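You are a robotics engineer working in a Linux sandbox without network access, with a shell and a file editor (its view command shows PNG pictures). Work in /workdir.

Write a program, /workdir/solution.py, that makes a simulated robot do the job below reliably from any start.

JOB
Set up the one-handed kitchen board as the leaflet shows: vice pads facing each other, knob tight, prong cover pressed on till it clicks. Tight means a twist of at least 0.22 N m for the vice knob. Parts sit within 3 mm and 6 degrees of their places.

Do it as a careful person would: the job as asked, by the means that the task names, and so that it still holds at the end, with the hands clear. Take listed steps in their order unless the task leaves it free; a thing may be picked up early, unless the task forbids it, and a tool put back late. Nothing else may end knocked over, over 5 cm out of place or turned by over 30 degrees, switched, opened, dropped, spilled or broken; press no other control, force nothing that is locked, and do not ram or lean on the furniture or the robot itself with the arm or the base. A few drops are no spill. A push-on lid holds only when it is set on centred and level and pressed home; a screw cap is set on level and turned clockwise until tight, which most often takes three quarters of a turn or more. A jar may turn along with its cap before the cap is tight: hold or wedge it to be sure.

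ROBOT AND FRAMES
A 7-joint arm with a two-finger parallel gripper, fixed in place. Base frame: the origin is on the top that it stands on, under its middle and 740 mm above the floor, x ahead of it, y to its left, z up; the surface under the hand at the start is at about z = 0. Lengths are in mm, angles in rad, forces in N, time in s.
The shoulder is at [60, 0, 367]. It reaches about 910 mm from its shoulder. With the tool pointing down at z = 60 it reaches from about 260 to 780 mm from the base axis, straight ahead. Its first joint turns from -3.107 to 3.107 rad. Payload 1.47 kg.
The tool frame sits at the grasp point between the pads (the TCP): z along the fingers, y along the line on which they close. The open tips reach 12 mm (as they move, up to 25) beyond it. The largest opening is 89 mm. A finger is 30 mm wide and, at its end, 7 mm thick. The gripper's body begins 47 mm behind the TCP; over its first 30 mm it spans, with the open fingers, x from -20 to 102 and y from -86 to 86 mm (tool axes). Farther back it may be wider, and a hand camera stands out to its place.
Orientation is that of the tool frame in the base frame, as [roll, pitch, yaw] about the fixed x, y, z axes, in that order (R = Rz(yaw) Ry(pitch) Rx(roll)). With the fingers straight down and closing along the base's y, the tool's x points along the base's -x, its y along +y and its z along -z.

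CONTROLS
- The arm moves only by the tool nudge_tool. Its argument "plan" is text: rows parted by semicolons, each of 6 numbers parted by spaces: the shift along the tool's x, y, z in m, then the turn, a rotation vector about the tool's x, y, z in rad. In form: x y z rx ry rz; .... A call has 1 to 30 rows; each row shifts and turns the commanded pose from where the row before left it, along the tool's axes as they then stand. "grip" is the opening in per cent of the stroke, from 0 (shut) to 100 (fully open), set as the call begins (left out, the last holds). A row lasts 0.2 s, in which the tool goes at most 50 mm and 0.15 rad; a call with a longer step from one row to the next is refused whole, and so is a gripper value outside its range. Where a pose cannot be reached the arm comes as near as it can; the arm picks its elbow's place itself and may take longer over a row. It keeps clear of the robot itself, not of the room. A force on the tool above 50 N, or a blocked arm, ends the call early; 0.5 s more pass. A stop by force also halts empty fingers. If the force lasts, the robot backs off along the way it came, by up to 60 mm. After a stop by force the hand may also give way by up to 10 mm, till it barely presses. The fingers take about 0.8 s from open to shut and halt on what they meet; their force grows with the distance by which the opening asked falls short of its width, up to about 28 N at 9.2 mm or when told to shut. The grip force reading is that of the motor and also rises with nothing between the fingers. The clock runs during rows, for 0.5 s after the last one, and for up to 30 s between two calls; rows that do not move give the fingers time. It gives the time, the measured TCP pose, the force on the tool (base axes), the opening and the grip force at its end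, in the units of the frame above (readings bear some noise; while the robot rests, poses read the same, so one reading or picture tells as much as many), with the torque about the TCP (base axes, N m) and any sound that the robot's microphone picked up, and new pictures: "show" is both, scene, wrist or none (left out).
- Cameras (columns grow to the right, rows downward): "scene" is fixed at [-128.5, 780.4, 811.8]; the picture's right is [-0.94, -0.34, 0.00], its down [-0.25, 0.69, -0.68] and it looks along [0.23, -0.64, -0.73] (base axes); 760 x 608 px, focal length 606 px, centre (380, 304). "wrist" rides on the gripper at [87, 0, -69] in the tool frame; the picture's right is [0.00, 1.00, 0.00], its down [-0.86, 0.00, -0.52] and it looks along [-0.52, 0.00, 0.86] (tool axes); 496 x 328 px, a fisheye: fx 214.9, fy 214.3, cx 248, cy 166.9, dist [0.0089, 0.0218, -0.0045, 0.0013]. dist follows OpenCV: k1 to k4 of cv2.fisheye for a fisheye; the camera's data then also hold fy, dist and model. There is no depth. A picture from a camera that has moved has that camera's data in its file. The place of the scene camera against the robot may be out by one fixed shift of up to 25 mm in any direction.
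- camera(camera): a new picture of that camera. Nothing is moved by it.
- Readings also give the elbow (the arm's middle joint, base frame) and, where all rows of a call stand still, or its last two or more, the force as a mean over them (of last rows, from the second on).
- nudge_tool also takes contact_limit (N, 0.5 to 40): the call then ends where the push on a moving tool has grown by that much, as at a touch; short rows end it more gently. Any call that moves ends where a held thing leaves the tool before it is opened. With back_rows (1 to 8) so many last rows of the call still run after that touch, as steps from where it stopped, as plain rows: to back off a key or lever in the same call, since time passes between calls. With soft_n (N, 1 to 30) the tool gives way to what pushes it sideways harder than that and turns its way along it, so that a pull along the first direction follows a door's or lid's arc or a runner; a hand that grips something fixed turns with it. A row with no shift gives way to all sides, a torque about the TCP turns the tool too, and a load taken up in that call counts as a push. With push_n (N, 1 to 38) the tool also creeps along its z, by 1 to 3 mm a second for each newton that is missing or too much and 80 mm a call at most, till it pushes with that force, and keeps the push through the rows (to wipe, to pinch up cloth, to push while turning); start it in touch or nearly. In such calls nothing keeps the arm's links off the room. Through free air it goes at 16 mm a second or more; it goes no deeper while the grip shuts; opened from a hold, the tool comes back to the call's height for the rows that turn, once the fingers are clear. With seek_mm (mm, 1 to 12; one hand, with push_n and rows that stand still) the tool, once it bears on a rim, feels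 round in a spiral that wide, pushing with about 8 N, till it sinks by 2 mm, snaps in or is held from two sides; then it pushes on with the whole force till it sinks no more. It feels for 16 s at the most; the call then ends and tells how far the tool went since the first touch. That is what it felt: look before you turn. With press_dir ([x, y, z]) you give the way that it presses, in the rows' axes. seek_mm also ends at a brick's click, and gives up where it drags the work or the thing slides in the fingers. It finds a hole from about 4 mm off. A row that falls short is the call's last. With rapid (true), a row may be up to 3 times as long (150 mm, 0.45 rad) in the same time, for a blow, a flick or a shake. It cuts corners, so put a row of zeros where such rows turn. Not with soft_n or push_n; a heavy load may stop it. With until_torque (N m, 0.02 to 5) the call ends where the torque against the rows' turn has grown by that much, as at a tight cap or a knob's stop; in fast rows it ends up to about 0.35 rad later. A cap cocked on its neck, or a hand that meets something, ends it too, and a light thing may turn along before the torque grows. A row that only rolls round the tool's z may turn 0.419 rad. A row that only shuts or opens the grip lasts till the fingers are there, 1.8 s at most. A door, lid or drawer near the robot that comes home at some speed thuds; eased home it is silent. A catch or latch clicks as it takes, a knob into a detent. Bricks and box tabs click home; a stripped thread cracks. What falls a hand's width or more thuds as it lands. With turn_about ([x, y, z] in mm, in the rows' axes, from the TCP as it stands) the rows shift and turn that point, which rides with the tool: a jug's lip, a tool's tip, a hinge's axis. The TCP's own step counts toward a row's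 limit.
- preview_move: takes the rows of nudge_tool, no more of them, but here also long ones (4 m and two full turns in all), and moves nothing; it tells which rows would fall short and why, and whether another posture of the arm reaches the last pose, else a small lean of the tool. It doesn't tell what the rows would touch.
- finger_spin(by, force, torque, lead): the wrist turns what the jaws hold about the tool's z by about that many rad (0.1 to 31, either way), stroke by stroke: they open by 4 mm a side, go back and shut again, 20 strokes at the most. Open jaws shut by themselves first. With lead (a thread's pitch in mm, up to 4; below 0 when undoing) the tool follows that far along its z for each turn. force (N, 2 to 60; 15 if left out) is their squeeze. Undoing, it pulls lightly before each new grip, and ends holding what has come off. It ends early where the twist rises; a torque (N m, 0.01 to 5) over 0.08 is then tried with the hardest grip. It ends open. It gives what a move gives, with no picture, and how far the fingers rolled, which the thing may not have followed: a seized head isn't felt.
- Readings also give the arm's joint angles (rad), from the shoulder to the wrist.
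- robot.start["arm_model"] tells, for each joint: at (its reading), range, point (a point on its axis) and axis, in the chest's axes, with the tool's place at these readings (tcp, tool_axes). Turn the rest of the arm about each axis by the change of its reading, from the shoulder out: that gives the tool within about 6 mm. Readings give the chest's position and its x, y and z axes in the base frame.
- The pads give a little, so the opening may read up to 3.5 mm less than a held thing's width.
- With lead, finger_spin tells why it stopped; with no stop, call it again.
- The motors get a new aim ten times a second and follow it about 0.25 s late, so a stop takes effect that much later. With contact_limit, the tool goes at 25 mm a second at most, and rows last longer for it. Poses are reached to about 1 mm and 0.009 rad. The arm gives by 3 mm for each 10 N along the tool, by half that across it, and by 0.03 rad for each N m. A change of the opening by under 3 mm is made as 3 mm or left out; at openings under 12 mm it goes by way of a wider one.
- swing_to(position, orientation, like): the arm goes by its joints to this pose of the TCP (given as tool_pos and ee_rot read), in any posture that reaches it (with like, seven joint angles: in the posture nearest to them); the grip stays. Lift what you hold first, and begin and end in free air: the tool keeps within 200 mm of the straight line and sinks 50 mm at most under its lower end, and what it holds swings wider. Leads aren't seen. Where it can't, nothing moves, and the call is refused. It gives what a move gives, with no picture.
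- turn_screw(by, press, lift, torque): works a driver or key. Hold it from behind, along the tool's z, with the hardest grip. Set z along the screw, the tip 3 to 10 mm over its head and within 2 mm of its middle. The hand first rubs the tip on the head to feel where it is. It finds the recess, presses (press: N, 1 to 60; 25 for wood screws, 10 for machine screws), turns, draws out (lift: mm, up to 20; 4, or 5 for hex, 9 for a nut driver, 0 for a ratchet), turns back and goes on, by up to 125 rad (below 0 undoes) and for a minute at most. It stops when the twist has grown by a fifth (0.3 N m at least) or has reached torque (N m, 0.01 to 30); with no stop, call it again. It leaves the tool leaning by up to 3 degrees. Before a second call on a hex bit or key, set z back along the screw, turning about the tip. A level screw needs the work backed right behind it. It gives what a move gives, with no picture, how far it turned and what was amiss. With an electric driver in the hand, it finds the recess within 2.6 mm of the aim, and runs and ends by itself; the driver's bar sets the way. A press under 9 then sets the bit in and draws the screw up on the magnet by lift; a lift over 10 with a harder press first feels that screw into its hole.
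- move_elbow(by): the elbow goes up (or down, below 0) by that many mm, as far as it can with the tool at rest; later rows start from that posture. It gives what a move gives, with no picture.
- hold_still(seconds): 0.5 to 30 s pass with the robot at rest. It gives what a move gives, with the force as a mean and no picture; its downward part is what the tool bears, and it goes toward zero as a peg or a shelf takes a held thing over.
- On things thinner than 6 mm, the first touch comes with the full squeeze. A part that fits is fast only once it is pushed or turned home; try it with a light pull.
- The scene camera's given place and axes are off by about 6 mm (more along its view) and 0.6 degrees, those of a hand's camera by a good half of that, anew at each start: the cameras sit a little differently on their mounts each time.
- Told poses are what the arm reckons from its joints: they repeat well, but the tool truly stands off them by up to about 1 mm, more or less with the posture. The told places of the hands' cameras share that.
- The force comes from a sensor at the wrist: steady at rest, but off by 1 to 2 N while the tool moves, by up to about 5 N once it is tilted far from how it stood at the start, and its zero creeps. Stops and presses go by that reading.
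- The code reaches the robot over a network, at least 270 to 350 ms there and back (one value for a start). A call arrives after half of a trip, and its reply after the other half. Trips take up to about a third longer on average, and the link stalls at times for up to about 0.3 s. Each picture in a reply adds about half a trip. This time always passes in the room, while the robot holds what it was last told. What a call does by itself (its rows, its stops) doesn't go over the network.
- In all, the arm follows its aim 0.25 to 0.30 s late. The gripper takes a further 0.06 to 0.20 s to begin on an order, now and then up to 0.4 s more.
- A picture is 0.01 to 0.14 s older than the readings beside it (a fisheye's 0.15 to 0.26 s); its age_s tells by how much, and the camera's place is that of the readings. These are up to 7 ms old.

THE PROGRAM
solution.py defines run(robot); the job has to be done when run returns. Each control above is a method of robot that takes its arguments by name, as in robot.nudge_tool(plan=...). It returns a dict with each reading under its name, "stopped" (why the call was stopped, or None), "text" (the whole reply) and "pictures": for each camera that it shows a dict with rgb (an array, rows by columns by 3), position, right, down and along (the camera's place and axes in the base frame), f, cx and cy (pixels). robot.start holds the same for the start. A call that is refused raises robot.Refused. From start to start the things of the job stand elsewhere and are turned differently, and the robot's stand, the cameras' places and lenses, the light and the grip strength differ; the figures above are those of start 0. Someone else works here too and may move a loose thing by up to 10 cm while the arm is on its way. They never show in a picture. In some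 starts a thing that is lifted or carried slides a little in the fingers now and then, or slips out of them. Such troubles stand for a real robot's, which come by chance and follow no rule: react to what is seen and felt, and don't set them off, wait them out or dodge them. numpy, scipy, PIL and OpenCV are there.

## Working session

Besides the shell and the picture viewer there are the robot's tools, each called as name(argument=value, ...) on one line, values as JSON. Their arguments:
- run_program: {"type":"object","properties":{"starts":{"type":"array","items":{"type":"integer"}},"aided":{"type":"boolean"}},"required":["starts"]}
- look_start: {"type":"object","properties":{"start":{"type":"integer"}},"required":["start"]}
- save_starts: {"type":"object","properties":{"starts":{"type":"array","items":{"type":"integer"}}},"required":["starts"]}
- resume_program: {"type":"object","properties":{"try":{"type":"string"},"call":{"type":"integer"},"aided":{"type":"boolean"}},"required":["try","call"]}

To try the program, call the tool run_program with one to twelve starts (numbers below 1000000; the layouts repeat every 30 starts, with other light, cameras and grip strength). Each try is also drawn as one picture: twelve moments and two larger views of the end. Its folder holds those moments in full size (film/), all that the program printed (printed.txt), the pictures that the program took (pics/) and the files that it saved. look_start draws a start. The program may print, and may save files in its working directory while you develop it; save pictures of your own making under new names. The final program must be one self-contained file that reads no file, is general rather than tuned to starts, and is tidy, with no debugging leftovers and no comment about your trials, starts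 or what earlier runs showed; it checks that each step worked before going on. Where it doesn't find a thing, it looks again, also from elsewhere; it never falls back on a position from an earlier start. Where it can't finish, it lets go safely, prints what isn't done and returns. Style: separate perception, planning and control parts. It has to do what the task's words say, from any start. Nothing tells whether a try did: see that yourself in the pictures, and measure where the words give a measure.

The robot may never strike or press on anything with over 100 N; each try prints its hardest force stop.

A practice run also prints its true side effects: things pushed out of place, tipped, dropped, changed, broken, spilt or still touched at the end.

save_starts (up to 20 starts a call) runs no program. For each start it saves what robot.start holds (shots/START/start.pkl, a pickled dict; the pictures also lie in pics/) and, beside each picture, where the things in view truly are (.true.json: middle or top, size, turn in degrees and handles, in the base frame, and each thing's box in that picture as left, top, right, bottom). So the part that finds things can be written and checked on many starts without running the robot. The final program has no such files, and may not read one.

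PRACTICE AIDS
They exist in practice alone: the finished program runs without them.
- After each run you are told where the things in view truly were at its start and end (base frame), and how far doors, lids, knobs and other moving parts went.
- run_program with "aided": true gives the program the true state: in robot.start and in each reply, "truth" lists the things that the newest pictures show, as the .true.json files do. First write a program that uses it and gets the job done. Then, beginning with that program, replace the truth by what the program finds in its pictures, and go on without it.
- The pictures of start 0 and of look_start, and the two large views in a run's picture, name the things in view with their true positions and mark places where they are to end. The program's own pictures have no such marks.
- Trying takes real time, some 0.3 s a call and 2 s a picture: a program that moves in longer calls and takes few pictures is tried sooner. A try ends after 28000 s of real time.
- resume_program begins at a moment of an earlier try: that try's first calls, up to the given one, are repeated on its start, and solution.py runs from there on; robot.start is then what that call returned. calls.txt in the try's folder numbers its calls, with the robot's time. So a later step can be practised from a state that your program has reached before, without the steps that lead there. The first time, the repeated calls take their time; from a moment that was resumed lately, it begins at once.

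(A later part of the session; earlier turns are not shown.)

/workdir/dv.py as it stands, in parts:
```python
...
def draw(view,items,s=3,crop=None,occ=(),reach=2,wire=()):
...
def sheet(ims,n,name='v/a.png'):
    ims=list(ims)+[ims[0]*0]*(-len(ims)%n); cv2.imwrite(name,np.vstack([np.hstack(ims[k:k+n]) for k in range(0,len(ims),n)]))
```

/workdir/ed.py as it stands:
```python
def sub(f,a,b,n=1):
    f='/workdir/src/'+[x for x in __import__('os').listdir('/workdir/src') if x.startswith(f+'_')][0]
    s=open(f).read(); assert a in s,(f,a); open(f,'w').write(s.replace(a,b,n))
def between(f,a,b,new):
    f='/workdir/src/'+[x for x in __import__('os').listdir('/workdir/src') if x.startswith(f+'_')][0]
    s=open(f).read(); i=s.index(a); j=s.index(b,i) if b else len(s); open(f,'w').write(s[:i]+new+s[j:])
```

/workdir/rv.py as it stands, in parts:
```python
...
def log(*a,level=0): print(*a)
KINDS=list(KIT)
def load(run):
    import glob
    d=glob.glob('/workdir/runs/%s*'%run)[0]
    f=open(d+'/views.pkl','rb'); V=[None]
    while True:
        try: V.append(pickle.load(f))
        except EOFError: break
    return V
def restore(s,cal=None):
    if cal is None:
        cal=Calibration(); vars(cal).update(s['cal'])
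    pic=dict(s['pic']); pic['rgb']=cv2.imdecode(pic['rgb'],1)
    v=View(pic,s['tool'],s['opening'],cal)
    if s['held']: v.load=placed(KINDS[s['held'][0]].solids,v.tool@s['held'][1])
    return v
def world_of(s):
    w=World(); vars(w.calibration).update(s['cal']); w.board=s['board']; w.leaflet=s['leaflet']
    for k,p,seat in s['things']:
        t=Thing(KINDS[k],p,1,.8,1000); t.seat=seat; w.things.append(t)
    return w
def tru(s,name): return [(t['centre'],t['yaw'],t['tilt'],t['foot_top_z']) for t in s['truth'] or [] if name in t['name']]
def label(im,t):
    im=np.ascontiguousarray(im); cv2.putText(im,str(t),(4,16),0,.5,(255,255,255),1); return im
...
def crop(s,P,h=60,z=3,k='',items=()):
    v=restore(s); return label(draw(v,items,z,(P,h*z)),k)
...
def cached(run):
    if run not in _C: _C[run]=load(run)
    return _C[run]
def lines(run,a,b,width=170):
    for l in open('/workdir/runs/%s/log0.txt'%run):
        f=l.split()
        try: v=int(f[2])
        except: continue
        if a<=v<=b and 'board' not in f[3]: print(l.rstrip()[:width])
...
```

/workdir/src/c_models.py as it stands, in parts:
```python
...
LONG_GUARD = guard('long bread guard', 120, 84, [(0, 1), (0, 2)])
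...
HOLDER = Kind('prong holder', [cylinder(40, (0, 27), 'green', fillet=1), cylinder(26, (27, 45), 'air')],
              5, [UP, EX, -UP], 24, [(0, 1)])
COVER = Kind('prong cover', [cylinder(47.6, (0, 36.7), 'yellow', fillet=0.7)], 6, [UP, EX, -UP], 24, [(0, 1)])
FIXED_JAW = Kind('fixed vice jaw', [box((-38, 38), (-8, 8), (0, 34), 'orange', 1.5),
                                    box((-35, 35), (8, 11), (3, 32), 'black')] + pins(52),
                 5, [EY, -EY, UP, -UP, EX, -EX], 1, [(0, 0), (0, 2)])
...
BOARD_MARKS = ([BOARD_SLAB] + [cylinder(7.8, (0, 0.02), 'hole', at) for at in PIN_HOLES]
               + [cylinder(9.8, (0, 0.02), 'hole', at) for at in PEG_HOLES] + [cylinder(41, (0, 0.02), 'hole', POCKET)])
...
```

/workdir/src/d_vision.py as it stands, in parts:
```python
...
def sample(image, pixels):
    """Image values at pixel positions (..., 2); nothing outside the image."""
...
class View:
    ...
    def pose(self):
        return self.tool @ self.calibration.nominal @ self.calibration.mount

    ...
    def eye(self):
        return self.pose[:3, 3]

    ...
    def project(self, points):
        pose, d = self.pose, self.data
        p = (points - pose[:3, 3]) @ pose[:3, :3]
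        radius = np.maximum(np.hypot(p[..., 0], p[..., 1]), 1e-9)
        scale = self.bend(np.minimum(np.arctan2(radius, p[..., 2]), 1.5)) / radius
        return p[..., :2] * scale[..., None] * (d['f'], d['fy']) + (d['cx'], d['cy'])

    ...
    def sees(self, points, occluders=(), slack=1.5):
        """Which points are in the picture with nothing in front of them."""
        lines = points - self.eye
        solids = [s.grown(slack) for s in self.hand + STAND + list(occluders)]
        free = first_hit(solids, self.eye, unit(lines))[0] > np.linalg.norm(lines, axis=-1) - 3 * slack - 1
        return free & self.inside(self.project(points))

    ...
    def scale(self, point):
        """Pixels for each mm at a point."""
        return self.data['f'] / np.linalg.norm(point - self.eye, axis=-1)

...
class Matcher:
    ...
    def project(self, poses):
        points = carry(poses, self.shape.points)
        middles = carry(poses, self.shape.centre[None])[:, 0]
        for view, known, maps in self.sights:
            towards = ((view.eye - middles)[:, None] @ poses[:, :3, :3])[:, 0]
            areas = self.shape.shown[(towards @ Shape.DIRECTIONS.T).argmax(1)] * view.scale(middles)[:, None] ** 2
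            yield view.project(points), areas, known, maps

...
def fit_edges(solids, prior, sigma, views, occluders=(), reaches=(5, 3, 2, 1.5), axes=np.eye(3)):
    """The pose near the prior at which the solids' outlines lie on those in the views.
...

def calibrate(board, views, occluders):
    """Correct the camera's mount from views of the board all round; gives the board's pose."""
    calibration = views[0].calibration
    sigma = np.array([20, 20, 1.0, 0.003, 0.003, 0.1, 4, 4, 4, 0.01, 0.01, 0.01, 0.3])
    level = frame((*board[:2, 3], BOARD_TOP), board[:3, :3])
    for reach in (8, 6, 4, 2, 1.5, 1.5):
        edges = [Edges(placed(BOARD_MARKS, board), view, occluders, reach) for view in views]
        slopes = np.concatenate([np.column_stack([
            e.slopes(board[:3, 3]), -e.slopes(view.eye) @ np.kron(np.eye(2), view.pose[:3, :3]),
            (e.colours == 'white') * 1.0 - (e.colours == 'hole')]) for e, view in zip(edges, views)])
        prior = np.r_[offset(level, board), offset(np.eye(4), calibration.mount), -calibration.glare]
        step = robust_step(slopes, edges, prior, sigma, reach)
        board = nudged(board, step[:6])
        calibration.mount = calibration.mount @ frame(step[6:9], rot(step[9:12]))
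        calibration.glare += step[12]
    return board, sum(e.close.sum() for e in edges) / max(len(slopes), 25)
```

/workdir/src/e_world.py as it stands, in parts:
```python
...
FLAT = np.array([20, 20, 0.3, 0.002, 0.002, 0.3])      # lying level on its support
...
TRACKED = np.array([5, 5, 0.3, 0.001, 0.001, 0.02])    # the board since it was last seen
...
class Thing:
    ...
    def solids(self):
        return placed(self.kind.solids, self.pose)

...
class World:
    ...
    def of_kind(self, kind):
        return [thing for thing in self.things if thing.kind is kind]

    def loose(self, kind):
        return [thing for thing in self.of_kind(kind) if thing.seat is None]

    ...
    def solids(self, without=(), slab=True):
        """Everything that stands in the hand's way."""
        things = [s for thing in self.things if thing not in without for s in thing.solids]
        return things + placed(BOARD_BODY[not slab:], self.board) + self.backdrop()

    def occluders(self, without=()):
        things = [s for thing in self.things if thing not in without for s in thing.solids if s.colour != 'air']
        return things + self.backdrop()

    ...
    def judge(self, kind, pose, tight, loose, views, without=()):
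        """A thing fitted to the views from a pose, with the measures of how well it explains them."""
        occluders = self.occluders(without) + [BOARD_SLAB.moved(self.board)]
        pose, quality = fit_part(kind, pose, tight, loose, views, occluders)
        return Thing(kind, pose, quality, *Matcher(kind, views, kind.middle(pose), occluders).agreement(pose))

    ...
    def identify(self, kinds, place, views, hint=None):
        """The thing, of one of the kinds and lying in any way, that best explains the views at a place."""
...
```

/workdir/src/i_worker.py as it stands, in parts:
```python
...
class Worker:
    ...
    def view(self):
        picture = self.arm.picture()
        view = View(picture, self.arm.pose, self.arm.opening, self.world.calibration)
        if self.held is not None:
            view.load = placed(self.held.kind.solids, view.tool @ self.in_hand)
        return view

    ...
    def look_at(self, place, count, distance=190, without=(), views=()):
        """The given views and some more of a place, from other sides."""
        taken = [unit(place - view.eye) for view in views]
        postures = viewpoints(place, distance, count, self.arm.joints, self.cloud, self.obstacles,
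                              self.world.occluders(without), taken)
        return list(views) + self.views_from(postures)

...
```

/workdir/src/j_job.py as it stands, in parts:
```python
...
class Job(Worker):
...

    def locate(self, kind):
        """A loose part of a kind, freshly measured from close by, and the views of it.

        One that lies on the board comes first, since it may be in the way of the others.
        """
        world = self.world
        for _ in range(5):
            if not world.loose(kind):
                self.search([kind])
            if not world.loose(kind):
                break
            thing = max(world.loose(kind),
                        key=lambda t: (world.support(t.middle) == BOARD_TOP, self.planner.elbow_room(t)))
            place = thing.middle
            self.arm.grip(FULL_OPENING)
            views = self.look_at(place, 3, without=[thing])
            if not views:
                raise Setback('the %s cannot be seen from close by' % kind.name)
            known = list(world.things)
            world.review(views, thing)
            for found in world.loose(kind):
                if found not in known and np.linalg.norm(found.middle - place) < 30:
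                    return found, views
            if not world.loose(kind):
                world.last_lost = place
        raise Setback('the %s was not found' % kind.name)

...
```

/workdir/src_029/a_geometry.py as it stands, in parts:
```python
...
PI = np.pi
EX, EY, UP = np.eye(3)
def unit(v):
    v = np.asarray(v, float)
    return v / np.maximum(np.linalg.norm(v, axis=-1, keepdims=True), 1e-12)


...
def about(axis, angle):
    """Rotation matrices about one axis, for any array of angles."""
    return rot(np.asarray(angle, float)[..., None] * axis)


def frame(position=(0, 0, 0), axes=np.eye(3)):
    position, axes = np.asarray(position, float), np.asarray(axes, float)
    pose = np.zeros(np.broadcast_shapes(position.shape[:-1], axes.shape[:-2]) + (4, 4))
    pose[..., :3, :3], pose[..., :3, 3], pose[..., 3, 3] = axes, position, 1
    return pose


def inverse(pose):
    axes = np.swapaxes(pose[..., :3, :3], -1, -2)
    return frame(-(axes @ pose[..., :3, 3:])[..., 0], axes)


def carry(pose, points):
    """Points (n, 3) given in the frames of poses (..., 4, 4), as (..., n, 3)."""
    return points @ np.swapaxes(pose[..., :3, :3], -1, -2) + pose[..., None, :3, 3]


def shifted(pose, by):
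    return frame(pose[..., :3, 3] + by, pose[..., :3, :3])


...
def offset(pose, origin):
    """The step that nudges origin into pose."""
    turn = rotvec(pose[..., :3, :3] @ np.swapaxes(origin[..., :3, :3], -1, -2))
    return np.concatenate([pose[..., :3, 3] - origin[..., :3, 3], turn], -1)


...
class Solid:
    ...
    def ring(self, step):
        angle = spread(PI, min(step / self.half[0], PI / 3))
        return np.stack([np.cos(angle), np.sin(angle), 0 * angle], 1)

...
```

View /workdir/v/a.png

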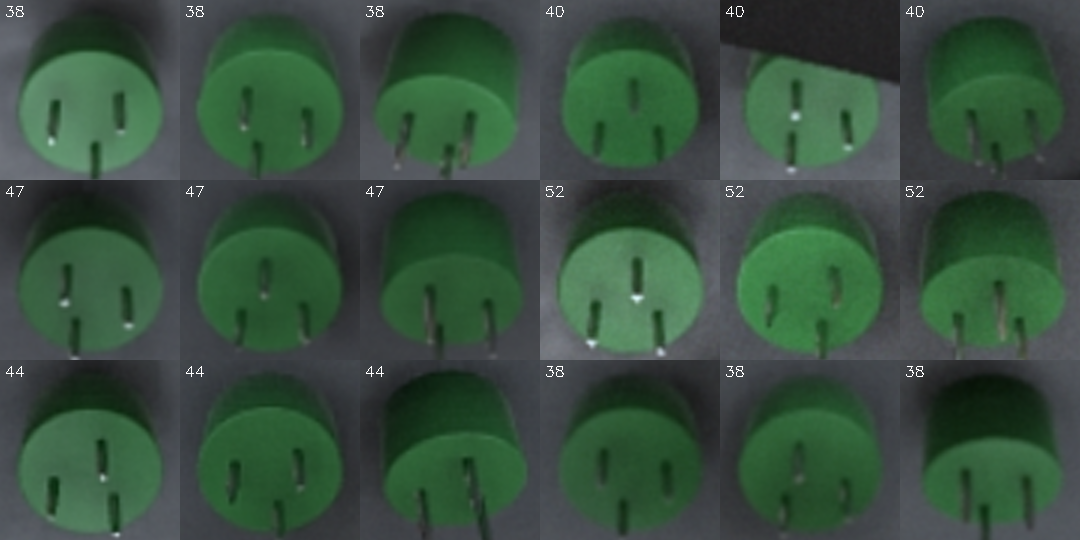

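```bash
cd /workdir && cat > q2.py <<'EOF'
from rv import *
def measure(solid,side,view,occ):
    r=solid.half[0]; ring=solid.ring(1.0); normal=side*solid.pose[:3,2]
    inner=carry(solid.pose,np.concatenate([ring*k for k in np.arange(2,r-4,1.0)])+side*solid.half[2]*UP)
    rim=carry(solid.pose,ring*(r-1.5)+side*solid.half[2]*UP)
    facing=unit(view.eye-inner.mean(0))@normal
    if facing<0.4 or not view.sees(inner,occ).all() or view.scale(inner[0])<0.6: return None
    c=np.log(cv2.GaussianBlur(view.chroma,(0,0),0.6)+0.03)
    a,b=sample(c,view.project(rim)),sample(c,view.project(inner))
    return [np.median(a)-np.percentile(b,1),np.percentile(b,90)-np.percentile(b,1),np.median(b)-np.percentile(b,1)]
R={}; ims=[]
for run,k,ki,S in pickle.load(open('v/ends.pkl','rb')):
    K=KINDS[ki]
    w=world_of(S[3]); t=w.loose(K)[0]; views=[restore(s,w.calibration) for s in S[:3]]
    T=tru(S[2],K.name); tilt=T[0][2] if T else 0
    if abs(t.pose[2,2])<0.9:
        print(run,k,K.name[6:],*['%+d:'%side+str(np.round([x for x in (measure(t.solids[0],side,v,w.occluders([t])) for v in views) if x],2).tolist()) for side in (1,-1)])
        continue
    if (run=='033_start2' and k==164): continue
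    m=[measure(t.solids[0],np.sign(t.pose[2,2]),v,w.occluders([t])) for v in views]; m=[x for x in m if x]
    if m: R.setdefault((K.name,tilt>90),[]).append(np.r_[np.median(m,0),np.min(m,0),np.max(m,0)])
for key,v in R.items(): print(key,len(v)); print(np.percentile(v,[0,5,50,95,100],0).round(2))
EOF
OMP_NUM_THREADS=1 python q2.py
```

```text
033_start0 126 cover +1:[] -1:[]
033_start0 129 cover +1:[[0.10999999940395355, 0.5, 0.3100000023841858]] -1:[]
033_start0 112 holder +1:[[0.5899999737739563, 1.0, 0.7300000190734863]] -1:[]
033_start0 115 holder +1:[] -1:[]
033_start11 74 holder +1:[] -1:[[0.2800000011920929, 0.9300000071525574, 0.8299999833106995]]
033_start11 77 holder +1:[[0.5899999737739563, 1.1299999952316284, 0.6800000071525574]] -1:[]
033_start11 80 holder +1:[] -1:[[0.10000000149011612, 0.6399999856948853, 0.550000011920929]]
033_start11 86 holder +1:[] -1:[[0.5, 0.7200000286102295, 0.5099999904632568]]
033_start2 106 holder +1:[] -1:[[0.019999999552965164, 0.3799999952316284, 0.27000001072883606]]
033_start2 109 holder +1:[[0.7900000214576721, 0.9599999785423279, 0.7300000190734863]] -1:[]
033_start2 112 holder +1:[[0.46000000834465027, 0.7200000286102295, 0.3799999952316284]] -1:[]
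033_start2 115 holder +1:[[-0.10999999940395355, 0.14000000059604645, 0.10999999940395355]] -1:[]
033_start2 134 holder +1:[] -1:[[0.8500000238418579, 1.1100000143051147, 0.949999988079071]]
033_start2 171 holder +1:[] -1:[[-0.17000000178813934, 0.15000000596046448, 0.10000000149011612]]
033_start2 184 holder +1:[] -1:[[-0.0, 0.23000000417232513, 0.18000000715255737], [-0.17000000178813934, 0.25999999046325684, 0.1899999976158142]]
033_start2 193 holder +1:[[0.05000000074505806, 0.09000000357627869, 0.05999999865889549], [0.4000000059604645, 0.7699999809265137, 0.5699999928474426]] -1:[]
033_start2 196 holder +1:[[-0.10999999940395355, 0.18000000715255737, 0.14000000059604645]] -1:[]
033_start2 199 holder +1:[[0.07000000029802322, 0.10000000149011612, 0.05999999865889549]] -1:[[0.5, 0.7699999809265137, 0.47999998927116394]]
033_start2 202 holder +1:[] -1:[[0.6399999856948853, 0.7699999809265137, 0.5699999928474426]]
033_start2 219 holder +1:[] -1:[]
033_start5 65 holder +1:[] -1:[]
033_start5 68 holder +1:[] -1:[[0.07999999821186066, 0.27000001072883606, 0.17000000178813934]]
033_start6 94 cover +1:[[-0.05000000074505806, 0.5699999928474426, 0.38999998569488525]] -1:[]
033_start6 97 cover +1:[[0.07000000029802322, 0.49000000953674316, 0.3400000035762787]] -1:[]
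033_start6 68 holder +1:[] -1:[[-0.05999999865889549, 0.27000001072883606, 0.1899999976158142]]
033_start6 71 holder +1:[] -1:[[1.0, 1.2400000095367432, 1.0299999713897705]]
033_start6 77 holder +1:[[1.0099999904632568, 1.2599999904632568, 1.100000023841858]] -1:[[-0.10999999940395355, 0.25999999046325684, 0.20000000298023224]]
('prong cover', False) 31
[[-0.19  0.05  0.03 -0.22  0.04  0.02 -0.15  0.07  0.05]
 [-0.18  0.06  0.04 -0.2   0.04  0.02 -0.12  0.09  0.05]
 [-0.13  0.1   0.06 -0.16  0.06  0.04 -0.07  0.14  0.09]
 [-0.08  0.14  0.1  -0.12  0.1   0.07  0.02  0.2   0.14]
 [-0.06  0.15  0.13 -0.11  0.11  0.08  0.13  0.25  0.18]]
('prong holder', False) 34
[[0.16 0.38 0.29 0.07 0.21 0.09 0.2  0.44 0.36]
 [0.21 0.42 0.34 0.14 0.33 0.24 0.43 0.65 0.57]
 [0.4  0.56 0.47 0.33 0.46 0.39 0.72 0.9  0.82]
 [0.54 0.67 0.59 0.44 0.56 0.47 0.93 1.08 1.01]
 [0.6  0.75 0.64 0.48 0.64 0.56 1.04 1.24 1.16]]
('prong cover', True) 40
[[0.74 0.65 0.3  0.1  0.14 0.09 0.82 0.79 0.45]
 [0.77 0.67 0.36 0.51 0.43 0.2  1.06 0.86 0.47]
 [1.03 0.85 0.47 0.71 0.64 0.41 1.39 1.03 0.64]
 [1.34 1.02 0.63 1.02 0.87 0.46 1.55 1.16 0.76]
 [1.39 1.1  0.66 1.08 0.89 0.5  1.59 1.17 0.76]]
('prong holder', True) 29
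[[-0.29  0.04  0.03 -0.33  0.03  0.02 -0.26  0.09  0.06]
 [-0.28  0.04  0.03 -0.33  0.04  0.02 -0.22  0.09  0.07]
 [-0.24  0.13  0.09 -0.27  0.11  0.07 -0.2   0.15  0.1 ]
 [-0.18  0.15  0.12 -0.23  0.13  0.09  0.18  0.63  0.53]
 [-0.17  0.17  0.13 -0.21  0.13  0.09  0.64  1.42  1.37]]
```

```bash
cd /workdir && python - <<'EOF'
from ed import *
sub('c',"""KIT = {""","""# Two parts have the same outline either way up; this is the end, along z, with the prongs or the opening.
MARKED_END = {HOLDER: 1, COVER: -1}
KIT = {""")
sub('d',"""def calibrate(""","""def blemish(solid, end, view, occluders):
    \"\"\"Above 0 where an end of a coloured cylinder has marks or a hollow, below 0 where it is plain; 0 if unseen.\"\"\"
    radius, ring, face = solid.half[0], solid.ring(1.0), solid.pose @ frame(end * solid.half[2] * UP)
    rim, inner = carry(face, ring * (radius - 1.5)), carry(face, ring * np.arange(2, radius - 4)[:, None, None])
    facing = end * unit(view.eye - face[:3, 3]) @ face[:3, 2]
    if facing < 0.4 or view.scale(face[:3, 3]) < 0.6 or not view.sees(inner[-1], occluders).all():
        return 0.0
    chroma = np.log(cv2.GaussianBlur(view.chroma, (0, 0), 0.6) + 0.03)
    fall = np.median(sample(chroma, view.project(rim))) - np.percentile(sample(chroma, view.project(inner)), 1)
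    return float(np.clip(fall - 0.12, -0.25, 0.25))


def calibrate(""")
sub('j',"""                    return found, views
""","""                    return found, self.tell_ends(found, views)
""")
sub('j',"""    def locate(self, kind):""","""    def tell_ends(self, thing, views):
        \"\"\"Turn a part's pose end for end where its marked end is not where the pose has it. Gives all the views.\"\"\"
        body, occluders, vote = thing.solids[0], self.world.occluders([thing]), 0.0
        for more in (0, 2, 2) if thing.kind in MARKED_END else ():
            views = self.look_at(thing.middle, more, without=[thing], views=views) if more else views
            vote = sum(end * blemish(body, end * MARKED_END[thing.kind], view, occluders)
                       for end in (1, -1) for view in views)
            log('   ends', round(vote, 2))  #D
            if abs(vote) > 0.1:
                break
        if vote < 0:
            thing.pose = body.pose @ frame(axes=about(EX, PI)) @ inverse(thing.kind.solids[0].pose)
        return views

    def locate(self, kind):""")
EOF
cat > q.py <<'EOF'
from rv import *
lines('033_start11',98,108,230)
print(); lines('033_start11',150,160,200)
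EOF
OMP_NUM_THREADS=1 python q.py
```

```text
 536  1149  98    in hand a0.78
 537  1152  98    cut: stopped in row 5: the force on the tool changed by as much as was aske [454.2 477.5  58.5] [ 1.2 -3.6  0.9]
 537  1152  98    touch [ 1.121  1.072 11.334  0.014 -0.01  -0.004] [ -0.52  -1.76 -20.78] False
 539  1155  98 ==== step prong holder
 550  1176 101 admit prong holder [461.6 484.9  31.4] [-0. -0. -1.] q0.72 a0.94 p6251
 551  1180 101 plan False c3.2 w40 [472 479  44] tilt45 [ 246 -418   32] tilt45
 553  1185 101 SETBACK the arm did not get where it was sent
 553  1185 101 ==== step prong holder
 561  1199 104 admit prong holder [462.3 484.8  31.2] [-0. -0. -1.] q0.75 a0.94 p5909
 562  1204 104 plan False c3.2 w40 [473 479  43] tilt45 [ 246 -418   32] tilt45
 566  1213 104 SETBACK the arm did not get where it was sent
 566  1213 104 ==== step prong holder
 573  1226 107 admit prong holder [462.3 484.7  31.2] [-0. -0. -1.] q0.80 a0.95 p5852
 574  1229 107 plan False c3.2 w40 [473 479  43] tilt45 [ 246 -418   32] tilt45
 578  1238 107 SETBACK the arm did not get where it was sent
 578  1238 107 ==== step prong holder

 752  1611 150    pre-grasp q0.95 a0.81 [ 1.136 -0.257 -0.008 -0.     0.     0.   ]
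 757  1623 150    gripped 76.1 25.1 [-0.054 -0.027 -0.033  0.005  0.001  0.   ] [ 1.11 -1.35  1.91]
 762  1634 150 TESTDROP fixed vice jaw [330. -14.  -0.] -9
 764  1638 150 LOST fixed vice jaw 0.0 [318.9 -12.8 110.6]
 764  1638 150 SETBACK the part slipped out
 764  1638 150 ==== step fixed vice jaw
 765  1640 150 search [319. -13.   0.] ['fixed vice jaw']
 772  1653 152 admit fixed vice jaw [308.4 -21.5  36.3] [-0.   -1.   -0.01] q0.85 a0.51 p3174
 781  1669 155 admit fixed vice jaw [308.2 -23.   35.3] [ 0.02 -1.    0.01] q0.78 a0.61 p9437
 782  1676 155 plan True c8.2 w76 [297 -29  58] tilt29 [ 304 -133   59] tilt60
 789  1688 156    pre-grasp q0.92 a0.79 [ 1.98   2.041 -0.007 -0.001 -0.     0.019]
 789  1688 156 SETBACK the part is no longer where it was
 789  1688 156 ==== step fixed vice jaw
 800  1707 159 admit fixed vice jaw [306.2 -23.8  35.6] [-0.02 -1.   -0.02] q0.77 a0.56 p9395
 801  1711 159 plan True c4.9 w76 [317 -19  56] tilt31 [ 304 -131   57] tilt60
 804  1718 160    pre-grasp q0.77 a-0.07 [-0.943  0.326 -0.132 -0.    -0.001 -0.011]
 804  1718 160 SETBACK the part is no longer where it was
 804  1718 160 ==== step fixed vice jaw
```

```bash
cd /workdir && sed -n '551,553p;563,566p' runs/033_start11/calls.txt | cut -c1-420; cat > q.py <<'EOF'
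from rv import *
V=cached('033_start11'); ims=[]
lines('033_start11',160,180,150)
for k in (153,154,155,156,157,158,159,160):
    w=world_of(V[156 if k<157 else 160]); t=w.of_kind(FIXED_JAW)[0]
    ims.append(crop(V[k],t.middle,55,3,k,[t.solids]))
print(tru(V[155],'fixed'))
print(V[101]['joints'],V[104]['joints'])
sheet(ims,4)
EOF
OMP_NUM_THREADS=1 python q.py
```

```text
551 1093.2 s nudge_tool
552 1094.3 s nudge_tool
553 1095.4 s nudge_tool
563 1126.5 s nudge_tool
564 1129.2 s swing_to
565 1131.0 s swing_to
566 1132.9 s swing_to
 804  1718 160    pre-grasp q0.77 a-0.07 [-0.943  0.326 -0.132 -0.    -0.001 -0.011]
 804  1718 160 SETBACK the part is no longer where it was
 804  1718 160 ==== step fixed vice jaw
 812  1733 163 admit fixed vice jaw [305.8 -22.9  35.9] [ 0. -1. -0.] q0.78 a0.48 p9484
 813  1738 163 plan True c4.5 w76 [317 -18  57] tilt30 [ 304 -131   57] tilt60
 816  1745 164    pre-grasp q0.82 a-0.06 [-0.257 -0.539 -0.27   0.     0.     0.   ]
 816  1745 164 SETBACK the part is no longer where it was
 816  1745 164 ==== step fixed vice jaw
 824  1760 167 admit fixed vice jaw [307.9 -21.8  36.2] [-0.   -1.   -0.04] q0.77 a0.49 p9733
 825  1767 167 plan True c8.2 w76 [296 -27  56] tilt32 [ 304 -131   57] tilt60
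 829  1775 168    pre-grasp q0.63 a0.74 [ 2.486  0.958 -0.229 -0.     0.001  0.003]
 829  1775 168 SETBACK the part is no longer where it was
 829  1775 168 ==== step fixed vice jaw
 840  1794 171 admit fixed vice jaw [308.3 -22.9  35.4] [-0.02 -1.   -0.02] q0.71 a0.61 p9392
 841  1801 171 plan True c8.5 w76 [296 -28  58] tilt31 [ 304 -133   59] tilt60
 846  1810 172    pre-grasp q0.82 a0.76 [ 2.427  1.743  0.088  0.     0.001 -0.011]
 846  1810 172 SETBACK the part is no longer where it was
 846  1810 172 ==== step fixed vice jaw
 857  1829 175 admit fixed vice jaw [306.1 -23.9  35.5] [-0.02 -1.   -0.01] q0.75 a0.55 p9402
 858  1834 175 plan True c5.0 w76 [317 -19  56] tilt31 [ 304 -131   57] tilt60
 861  1840 176    pre-grasp q0.81 a-0.07 [-1.113  0.288 -0.072 -0.    -0.    -0.009]
 861  1840 176 SETBACK the part is no longer where it was
 861  1840 176 ==== step fixed vice jaw
 869  1856 179 admit fixed vice jaw [305.7 -23.2  35.9] [ 0. -1. -0.] q0.80 a0.47 p9501
 870  1860 179 plan True c4.5 w76 [317 -18  57] tilt30 [ 304 -131   57] tilt60
 873  1867 180    pre-grasp q0.77 a-0.09 [-0.102 -0.09  -0.36   0.    -0.    -0.001]
 873  1867 180 SETBACK the part is no longer where it was
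 873  1867 180 ==== step fixed vice jaw
[([314.0, -20.0, 38.0], -65.0, 90, [28.0, 47.0])]
[0.728 0.709 0.023 1.712 0.524 0.665 1.646] [ 0.915  0.581 -0.002  1.974 -0.559  0.326 -2.503]
```

View /workdir/v/a.png

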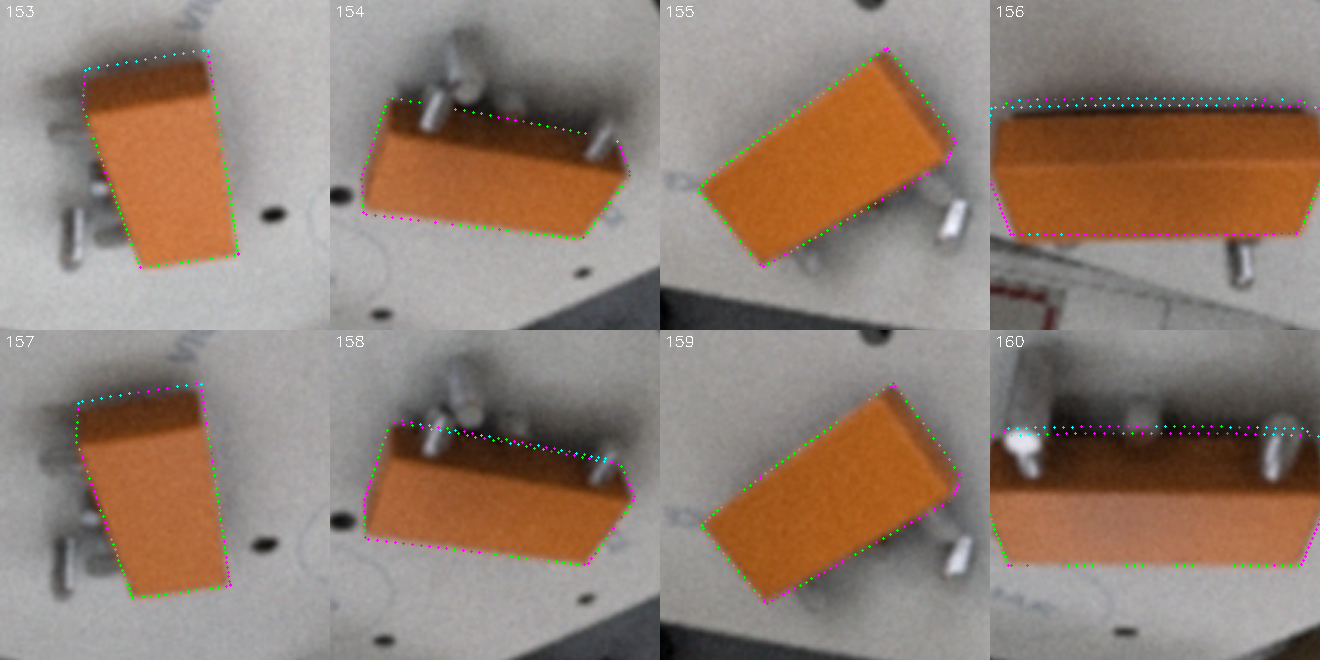

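```bash
cd /workdir && cat > q.py <<'EOF'
from rv import *
V=cached('033_start11'); ims=[]
w=world_of(V[156]); t=w.of_kind(FIXED_JAW)[0]; w.things.remove(t)
views=[restore(V[k],w.calibration) for k in (153,154,155)]
print(w.board, offset(w.calibration.mount,np.eye(4)), tru(V[155],'board'))
u=w.identify([FIXED_JAW],t.middle,views,None); print(u.middle,u.pose)
print([round(fit_edges(BOARD_MARKS,w.board,TRACKED,[v],w.occluders())[1],2) for v in views])
for dz in (-2,0,1,2,3,4,5):
    P=shifted(t.pose,dz*UP); f=w.judge(FIXED_JAW,P,FLAT*(1,1,.1,10,10,1),None,views); print(dz,f.middle,f.quality,f.agreement)
EOF
OMP_NUM_THREADS=1 python q.py
```

```text
[[ -0.193   0.981   0.003 277.307]
 [ -0.981  -0.193   0.002  45.368]
 [  0.002  -0.003   1.     29.314]
 [  0.      0.      0.      1.   ]] [-1.812  1.059 -7.769 -0.    -0.001  0.003] [([277.0, 47.0, 26.0], -101.0, 0, [0.0, 51.0])]
  
   fixed v up[ 0. -1.  0.] q0.79 a0.61 p9437 | fixed v up[-0. -1. -0.] q0.75 a0.60 p9349 | fixed v up[-0. -1. -0.] q0.75 a0.60 p9348 | fixed v up[ 0. -1. -0.] q0.75 a0.61 p9453 | fixed v up[ 0.   0.4 -0.9] q-0.22 a0.06 p9000 | fixed v up[ 0. -0. -1.] q0.05 a0.13 p8437 |
[308.258 -22.988  35.275] [[ -0.424  -0.022  -0.905 322.71 ]
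 [  0.905   0.013  -0.424 -16.29 ]
 [  0.021  -1.      0.014  38.181]
 [  0.      0.      0.      1.   ]]
[np.float64(0.99), np.float64(0.99), np.float64(1.0)]
-2 [308.815 -23.894  33.272] 0.7466314352668442 0.6547712221244745
0 [308.244 -22.984  35.268] 0.8618507991589252 0.6057387698835628
1 [307.986 -22.515  36.26 ] 0.6948228579710279 0.588798057912208
2 [307.625 -22.16   37.264] 0.6043978880023398 0.5702505256903068
3 [307.353 -21.934  38.263] 0.5553011341788011 0.5583323767745768
4 [307.052 -21.758  39.261] 0.5065250759724322 0.5299629787168361
5 [306.496 -21.232  40.262] 0.41135719595238185 0.48655847257262774
```

```bash
cd /workdir && cat > q.py <<'EOF'
from rv import *
ims=[]
lines('033_start0',49,56,150); print(); lines('033_start10',410,470,150)
for run,ks,K in (('033_start0',(50,51,52),LONG_GUARD),('033_start10',(414,415,416),FIXED_JAW),('033_start10',(458,459,460),FIXED_JAW)):
    V=cached(run); w=world_of(V[ks[-1]+1]); t=w.of_kind(K)
    for k in ks: ims.append(label(draw(restore(V[k]),[x.solids for x in t],1),k))
sheet(ims,3)
EOF
OMP_NUM_THREADS=1 python q.py | grep -v "==== \|search" | head -70
```

```text
 232   480  49 admit long bread guard [173.9 211.9   6.1] [-0.  1.  0.] q0.83 a0.83 p3445
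 240   495  52 admit long bread guard [174.1 211.6   6.2] [0. 1. 0.] q0.80 a0.84 p7093
 240   495  52 SETBACK no way was found to take the long bread guard
 240   495  52 shove 0 0.6 (np.float64(2.6258655168678944), 0)
 248   513  55 admit long bread guard [173.9 211.6   6.3] [-0.  1. -0.] q0.81 a0.85 p7074
 248   513  55 SETBACK no way was found to take the long bread guard
 248   513  55 shove 0 0.6 (np.float64(2.6258655168678944), 0)

2386  5058 412 admit fixed vice jaw [ 67.8 435.3   7.7] [-0. -1.  0.] q0.81 a0.68 p11312
2387  5063 412 plan True c3.6 w76 [ 63 453  25] tilt30 [ 352 -126   61] tilt60
2391  5070 413    pre-grasp q0.98 a0.86 [ 0.119 -0.404 -0.163 -0.     0.     0.003]
2397  5083 413    gripped 76.0 27.7 [-0.205  0.633  0.428 -0.002  0.007 -0.001] [ 1.2  -2.53  4.26]
2400  5090 413 TESTDROP fixed vice jaw [199. 173.   0.] -3
2402  5094 413 LOST fixed vice jaw 0.0 [195.9 190.5 139.3]
2402  5094 413 SETBACK the part slipped out
2407  5102 415 admit fixed vice jaw [159.1 166.3  40.3] [ 0.95  0.3  -0.01] q0.61 a0.61 p1457
2416  5121 418 admit fixed vice jaw [158.8 165.2  39.3] [ 0.95  0.31 -0.  ] q0.60 a0.60 p7759
2416  5121 418 drag [166.805 162.276 109.178] [ 0.177 -0.293 -0.939] [11.472 16.383  0.   ]
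2427  5143 418    pressed [  0.795   0.024 -10.478  -0.001   0.002  -0.001] [ 1.9 -2.3  2.4]
2428  5145 418    dragged [ 11.595  16.524 -11.978  -0.001   0.002  -0.001] [ 1.8 -2.4  2.6]
2442  5166 421 admit fixed vice jaw [158.6 165.   39.3] [ 0.95  0.31 -0.  ] q0.65 a0.64 p7453
2442  5166 421 drag [166.387 161.704 109.184] [ 0.162 -0.302 -0.939] [11.472 16.383  0.   ]
2451  5184 421    pressed [ -0.487   1.096 -10.184  -0.002   0.001  -0.004] [ 2.4 -2.4  3.3]
2452  5187 421    dragged [ 10.913  16.796 -12.584  -0.004   0.002  -0.004] [ 1.8 -2.3  2.2]
2463  5205 424 admit fixed vice jaw [158.6 165.3  38.9] [ 0.94  0.35 -0.  ] q0.64 a0.62 p7702
2463  5205 424 drag [166.154 161.537 108.451] [ 0.144 -0.311 -0.939] [11.472 16.383  0.   ]
2473  5224 424    pressed [ 0.546  0.163 -9.051 -0.002  0.001 -0.002] [ 1.9 -2.3  2.7]
2474  5226 424    dragged [ 12.546  17.463 -11.351  -0.002   0.001  -0.002] [ 1.7 -2.3  2.3]
2490  5249 427 admit fixed vice jaw [158.7 165.1  39. ] [ 0.94  0.35 -0.  ] q0.67 a0.61 p7422
2490  5249 427 drag [164.316 159.639 108.272] [-0.119 -0.322 -0.939] [11.472 16.383  0.   ]
2503  5272 427    pressed [ -0.316  -0.239 -10.372  -0.002   0.002   0.004] [ 1.6 -2.5  2.5]
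2504  5274 427    dragged [ 10.784  16.561 -11.772  -0.002   0.002   0.004] [ 1.8 -2.9  2.4]
2519  5299 430 admit fixed vice jaw [158.6 165.4  39.1] [ 0.94  0.35 -0.  ] q0.70 a0.60 p7107
2519  5299 430 drag [168.937 157.287 108.664] [-0.119 -0.322 -0.939] [11.472 16.383  0.   ]
2529  5329 430    pressed [-0.137  0.913 -9.664 -0.003  0.004  0.   ] [ 1.7 -2.7  2.3]
2530  5331 430    dragged [ 11.763  16.513 -11.264  -0.001   0.004   0.001] [ 1.6 -2.5  2.3]
2541  5348 433 admit fixed vice jaw [158.8 165.4  39.2] [ 0.94  0.35 -0.  ] q0.63 a0.64 p7732
2541  5348 433 drag [169.109 157.276 108.798] [-0.119 -0.322 -0.939] [11.472 16.383  0.   ]
2548  5374 433    pressed [-0.309 -0.376 -9.598 -0.004 -0.003 -0.005] [ 2.  -2.6  2.5]
2549  5376 433    dragged [ 11.191  16.224 -12.298  -0.004  -0.003  -0.005] [ 1.7 -2.7  2.5]
2564  5398 436 admit fixed vice jaw [158.8 165.   39.1] [ 0.94  0.35 -0.  ] q0.65 a0.61 p7406
2564  5398 436 drag [166.956 166.161 105.775] [-0.12  -0.321 -0.939] [ 9.962 -0.872  0.   ]
2573  5416 436    cut: stopped in row 11: the force on the tool changed by as much as was ask [166.9 166.6  99. ] [ 1.9 -2.9  3.2]
2573  5416 436    pressed [-0.056  0.439 -6.775 -0.001  0.005 -0.003] [ 1.9 -2.9  3.2]
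2574  5418 436    dragged [10.644  0.739 -6.475 -0.004  0.003  0.001] [ 1.8 -2.3  8.7]
2588  5441 439 admit fixed vice jaw [158.9 165.4  39. ] [ 0.93  0.36 -0.  ] q0.66 a0.65 p7411
2588  5441 439 drag [167.259 166.623 103.89 ] [-0.123 -0.32  -0.939] [ 9.962 -0.872  0.   ]
2599  5470 439    cut: stopped in row 10: the force on the tool changed by as much as was ask [167.6 166.7  98.7] [ 1.8 -2.8  3.9]
2599  5470 439    pressed [ 0.341  0.077 -5.19   0.003  0.004  0.001] [ 1.8 -2.8  3.9]
2600  5471 439    dragged [11.041  0.377 -4.49   0.     0.002  0.001] [ 1.7 -2.6 13.4]
2611  5489 442 admit fixed vice jaw [155.3 166.7  11. ] [-0.  1. -0.] q0.77 a0.48 p6633
2623  5515 445 admit fixed vice jaw [155.9 166.7  10.9] [-0.  1.  0.] q0.66 a0.50 p5904
2623  5515 445 drag [177.896 166.815  47.031] [ 0. -0. -1.] [-12.679  27.189   0.   ]
2634  5546 445    cut: stopped in row 7: the force on the tool changed by as much as was aske [177.8 166.6  43.4] [ 1.6 -2.7  3.3]
2634  5546 445    pressed [-0.096 -0.215 -3.631  0.     0.004  0.001] [ 1.6 -2.7  3.3]
2635  5548 445    cut: stopped in row 6: the force on the tool changed by as much as was aske [174.4 173.   43.1] [ 1.1 -2.2 11.8]
2635  5548 445    dragged [-3.496  6.185 -3.931 -0.004 -0.002 -0.002] [ 1.1 -2.2 11.8]
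2651  5577 448 admit fixed vice jaw [152.4 173.   11.3] [-0.  1.  0.] q0.70 a0.48 p5869
2651  5577 448 drag [174.351 173.005  47.446] [-0. -0. -1.] [-11.472  16.383   0.   ]
2664  5610 448    cut: stopped in row 8: the force on the tool changed by as much as was aske [174.2 172.9  43.4] [ 2.1 -2.3  3.5]
2664  5610 448    pressed [-0.151 -0.105 -4.046 -0.     0.     0.   ] [ 2.1 -2.3  3.5]
2665  5612 448    cut: stopped in row 7: the force on the tool changed by as much as was aske [168.5 181.   42.9] [ 1.9 -2.   9.5]
2665  5612 448    dragged [-5.851  7.995 -4.546 -0.001 -0.004 -0.001] [ 1.9 -2.   9.5]
2683  5642 451 admit fixed vice jaw [146.7 180.9  11.1] [-0.  1.  0.] q0.73 a0.37 p6049
2683  5642 451 drag [175.709 187.739  46.379] [-0.458 -0.453 -0.765] [-8.192  5.736  0.   ]
2690  5668 451    cut: stopped in row 9: the force on the tool changed by as much as was aske [175.9 188.6  40.3] [ 1.1 -2.9  3.8]
2690  5668 451    pressed [ 0.191  0.861 -6.079  0.008 -0.002 -0.001] [ 1.1 -2.9  3.8]
2691  5670 451    dragged [-7.209  5.961 -6.179  0.007 -0.001 -0.001] [ 2.1 -3.4  6.7]
2706  5694 454 admit fixed vice jaw [139.2 185.9  11. ] [-0.  1.  0.] q0.71 a0.30 p6961
2706  5694 454 SETBACK no way was found to take the fixed vice jaw
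```

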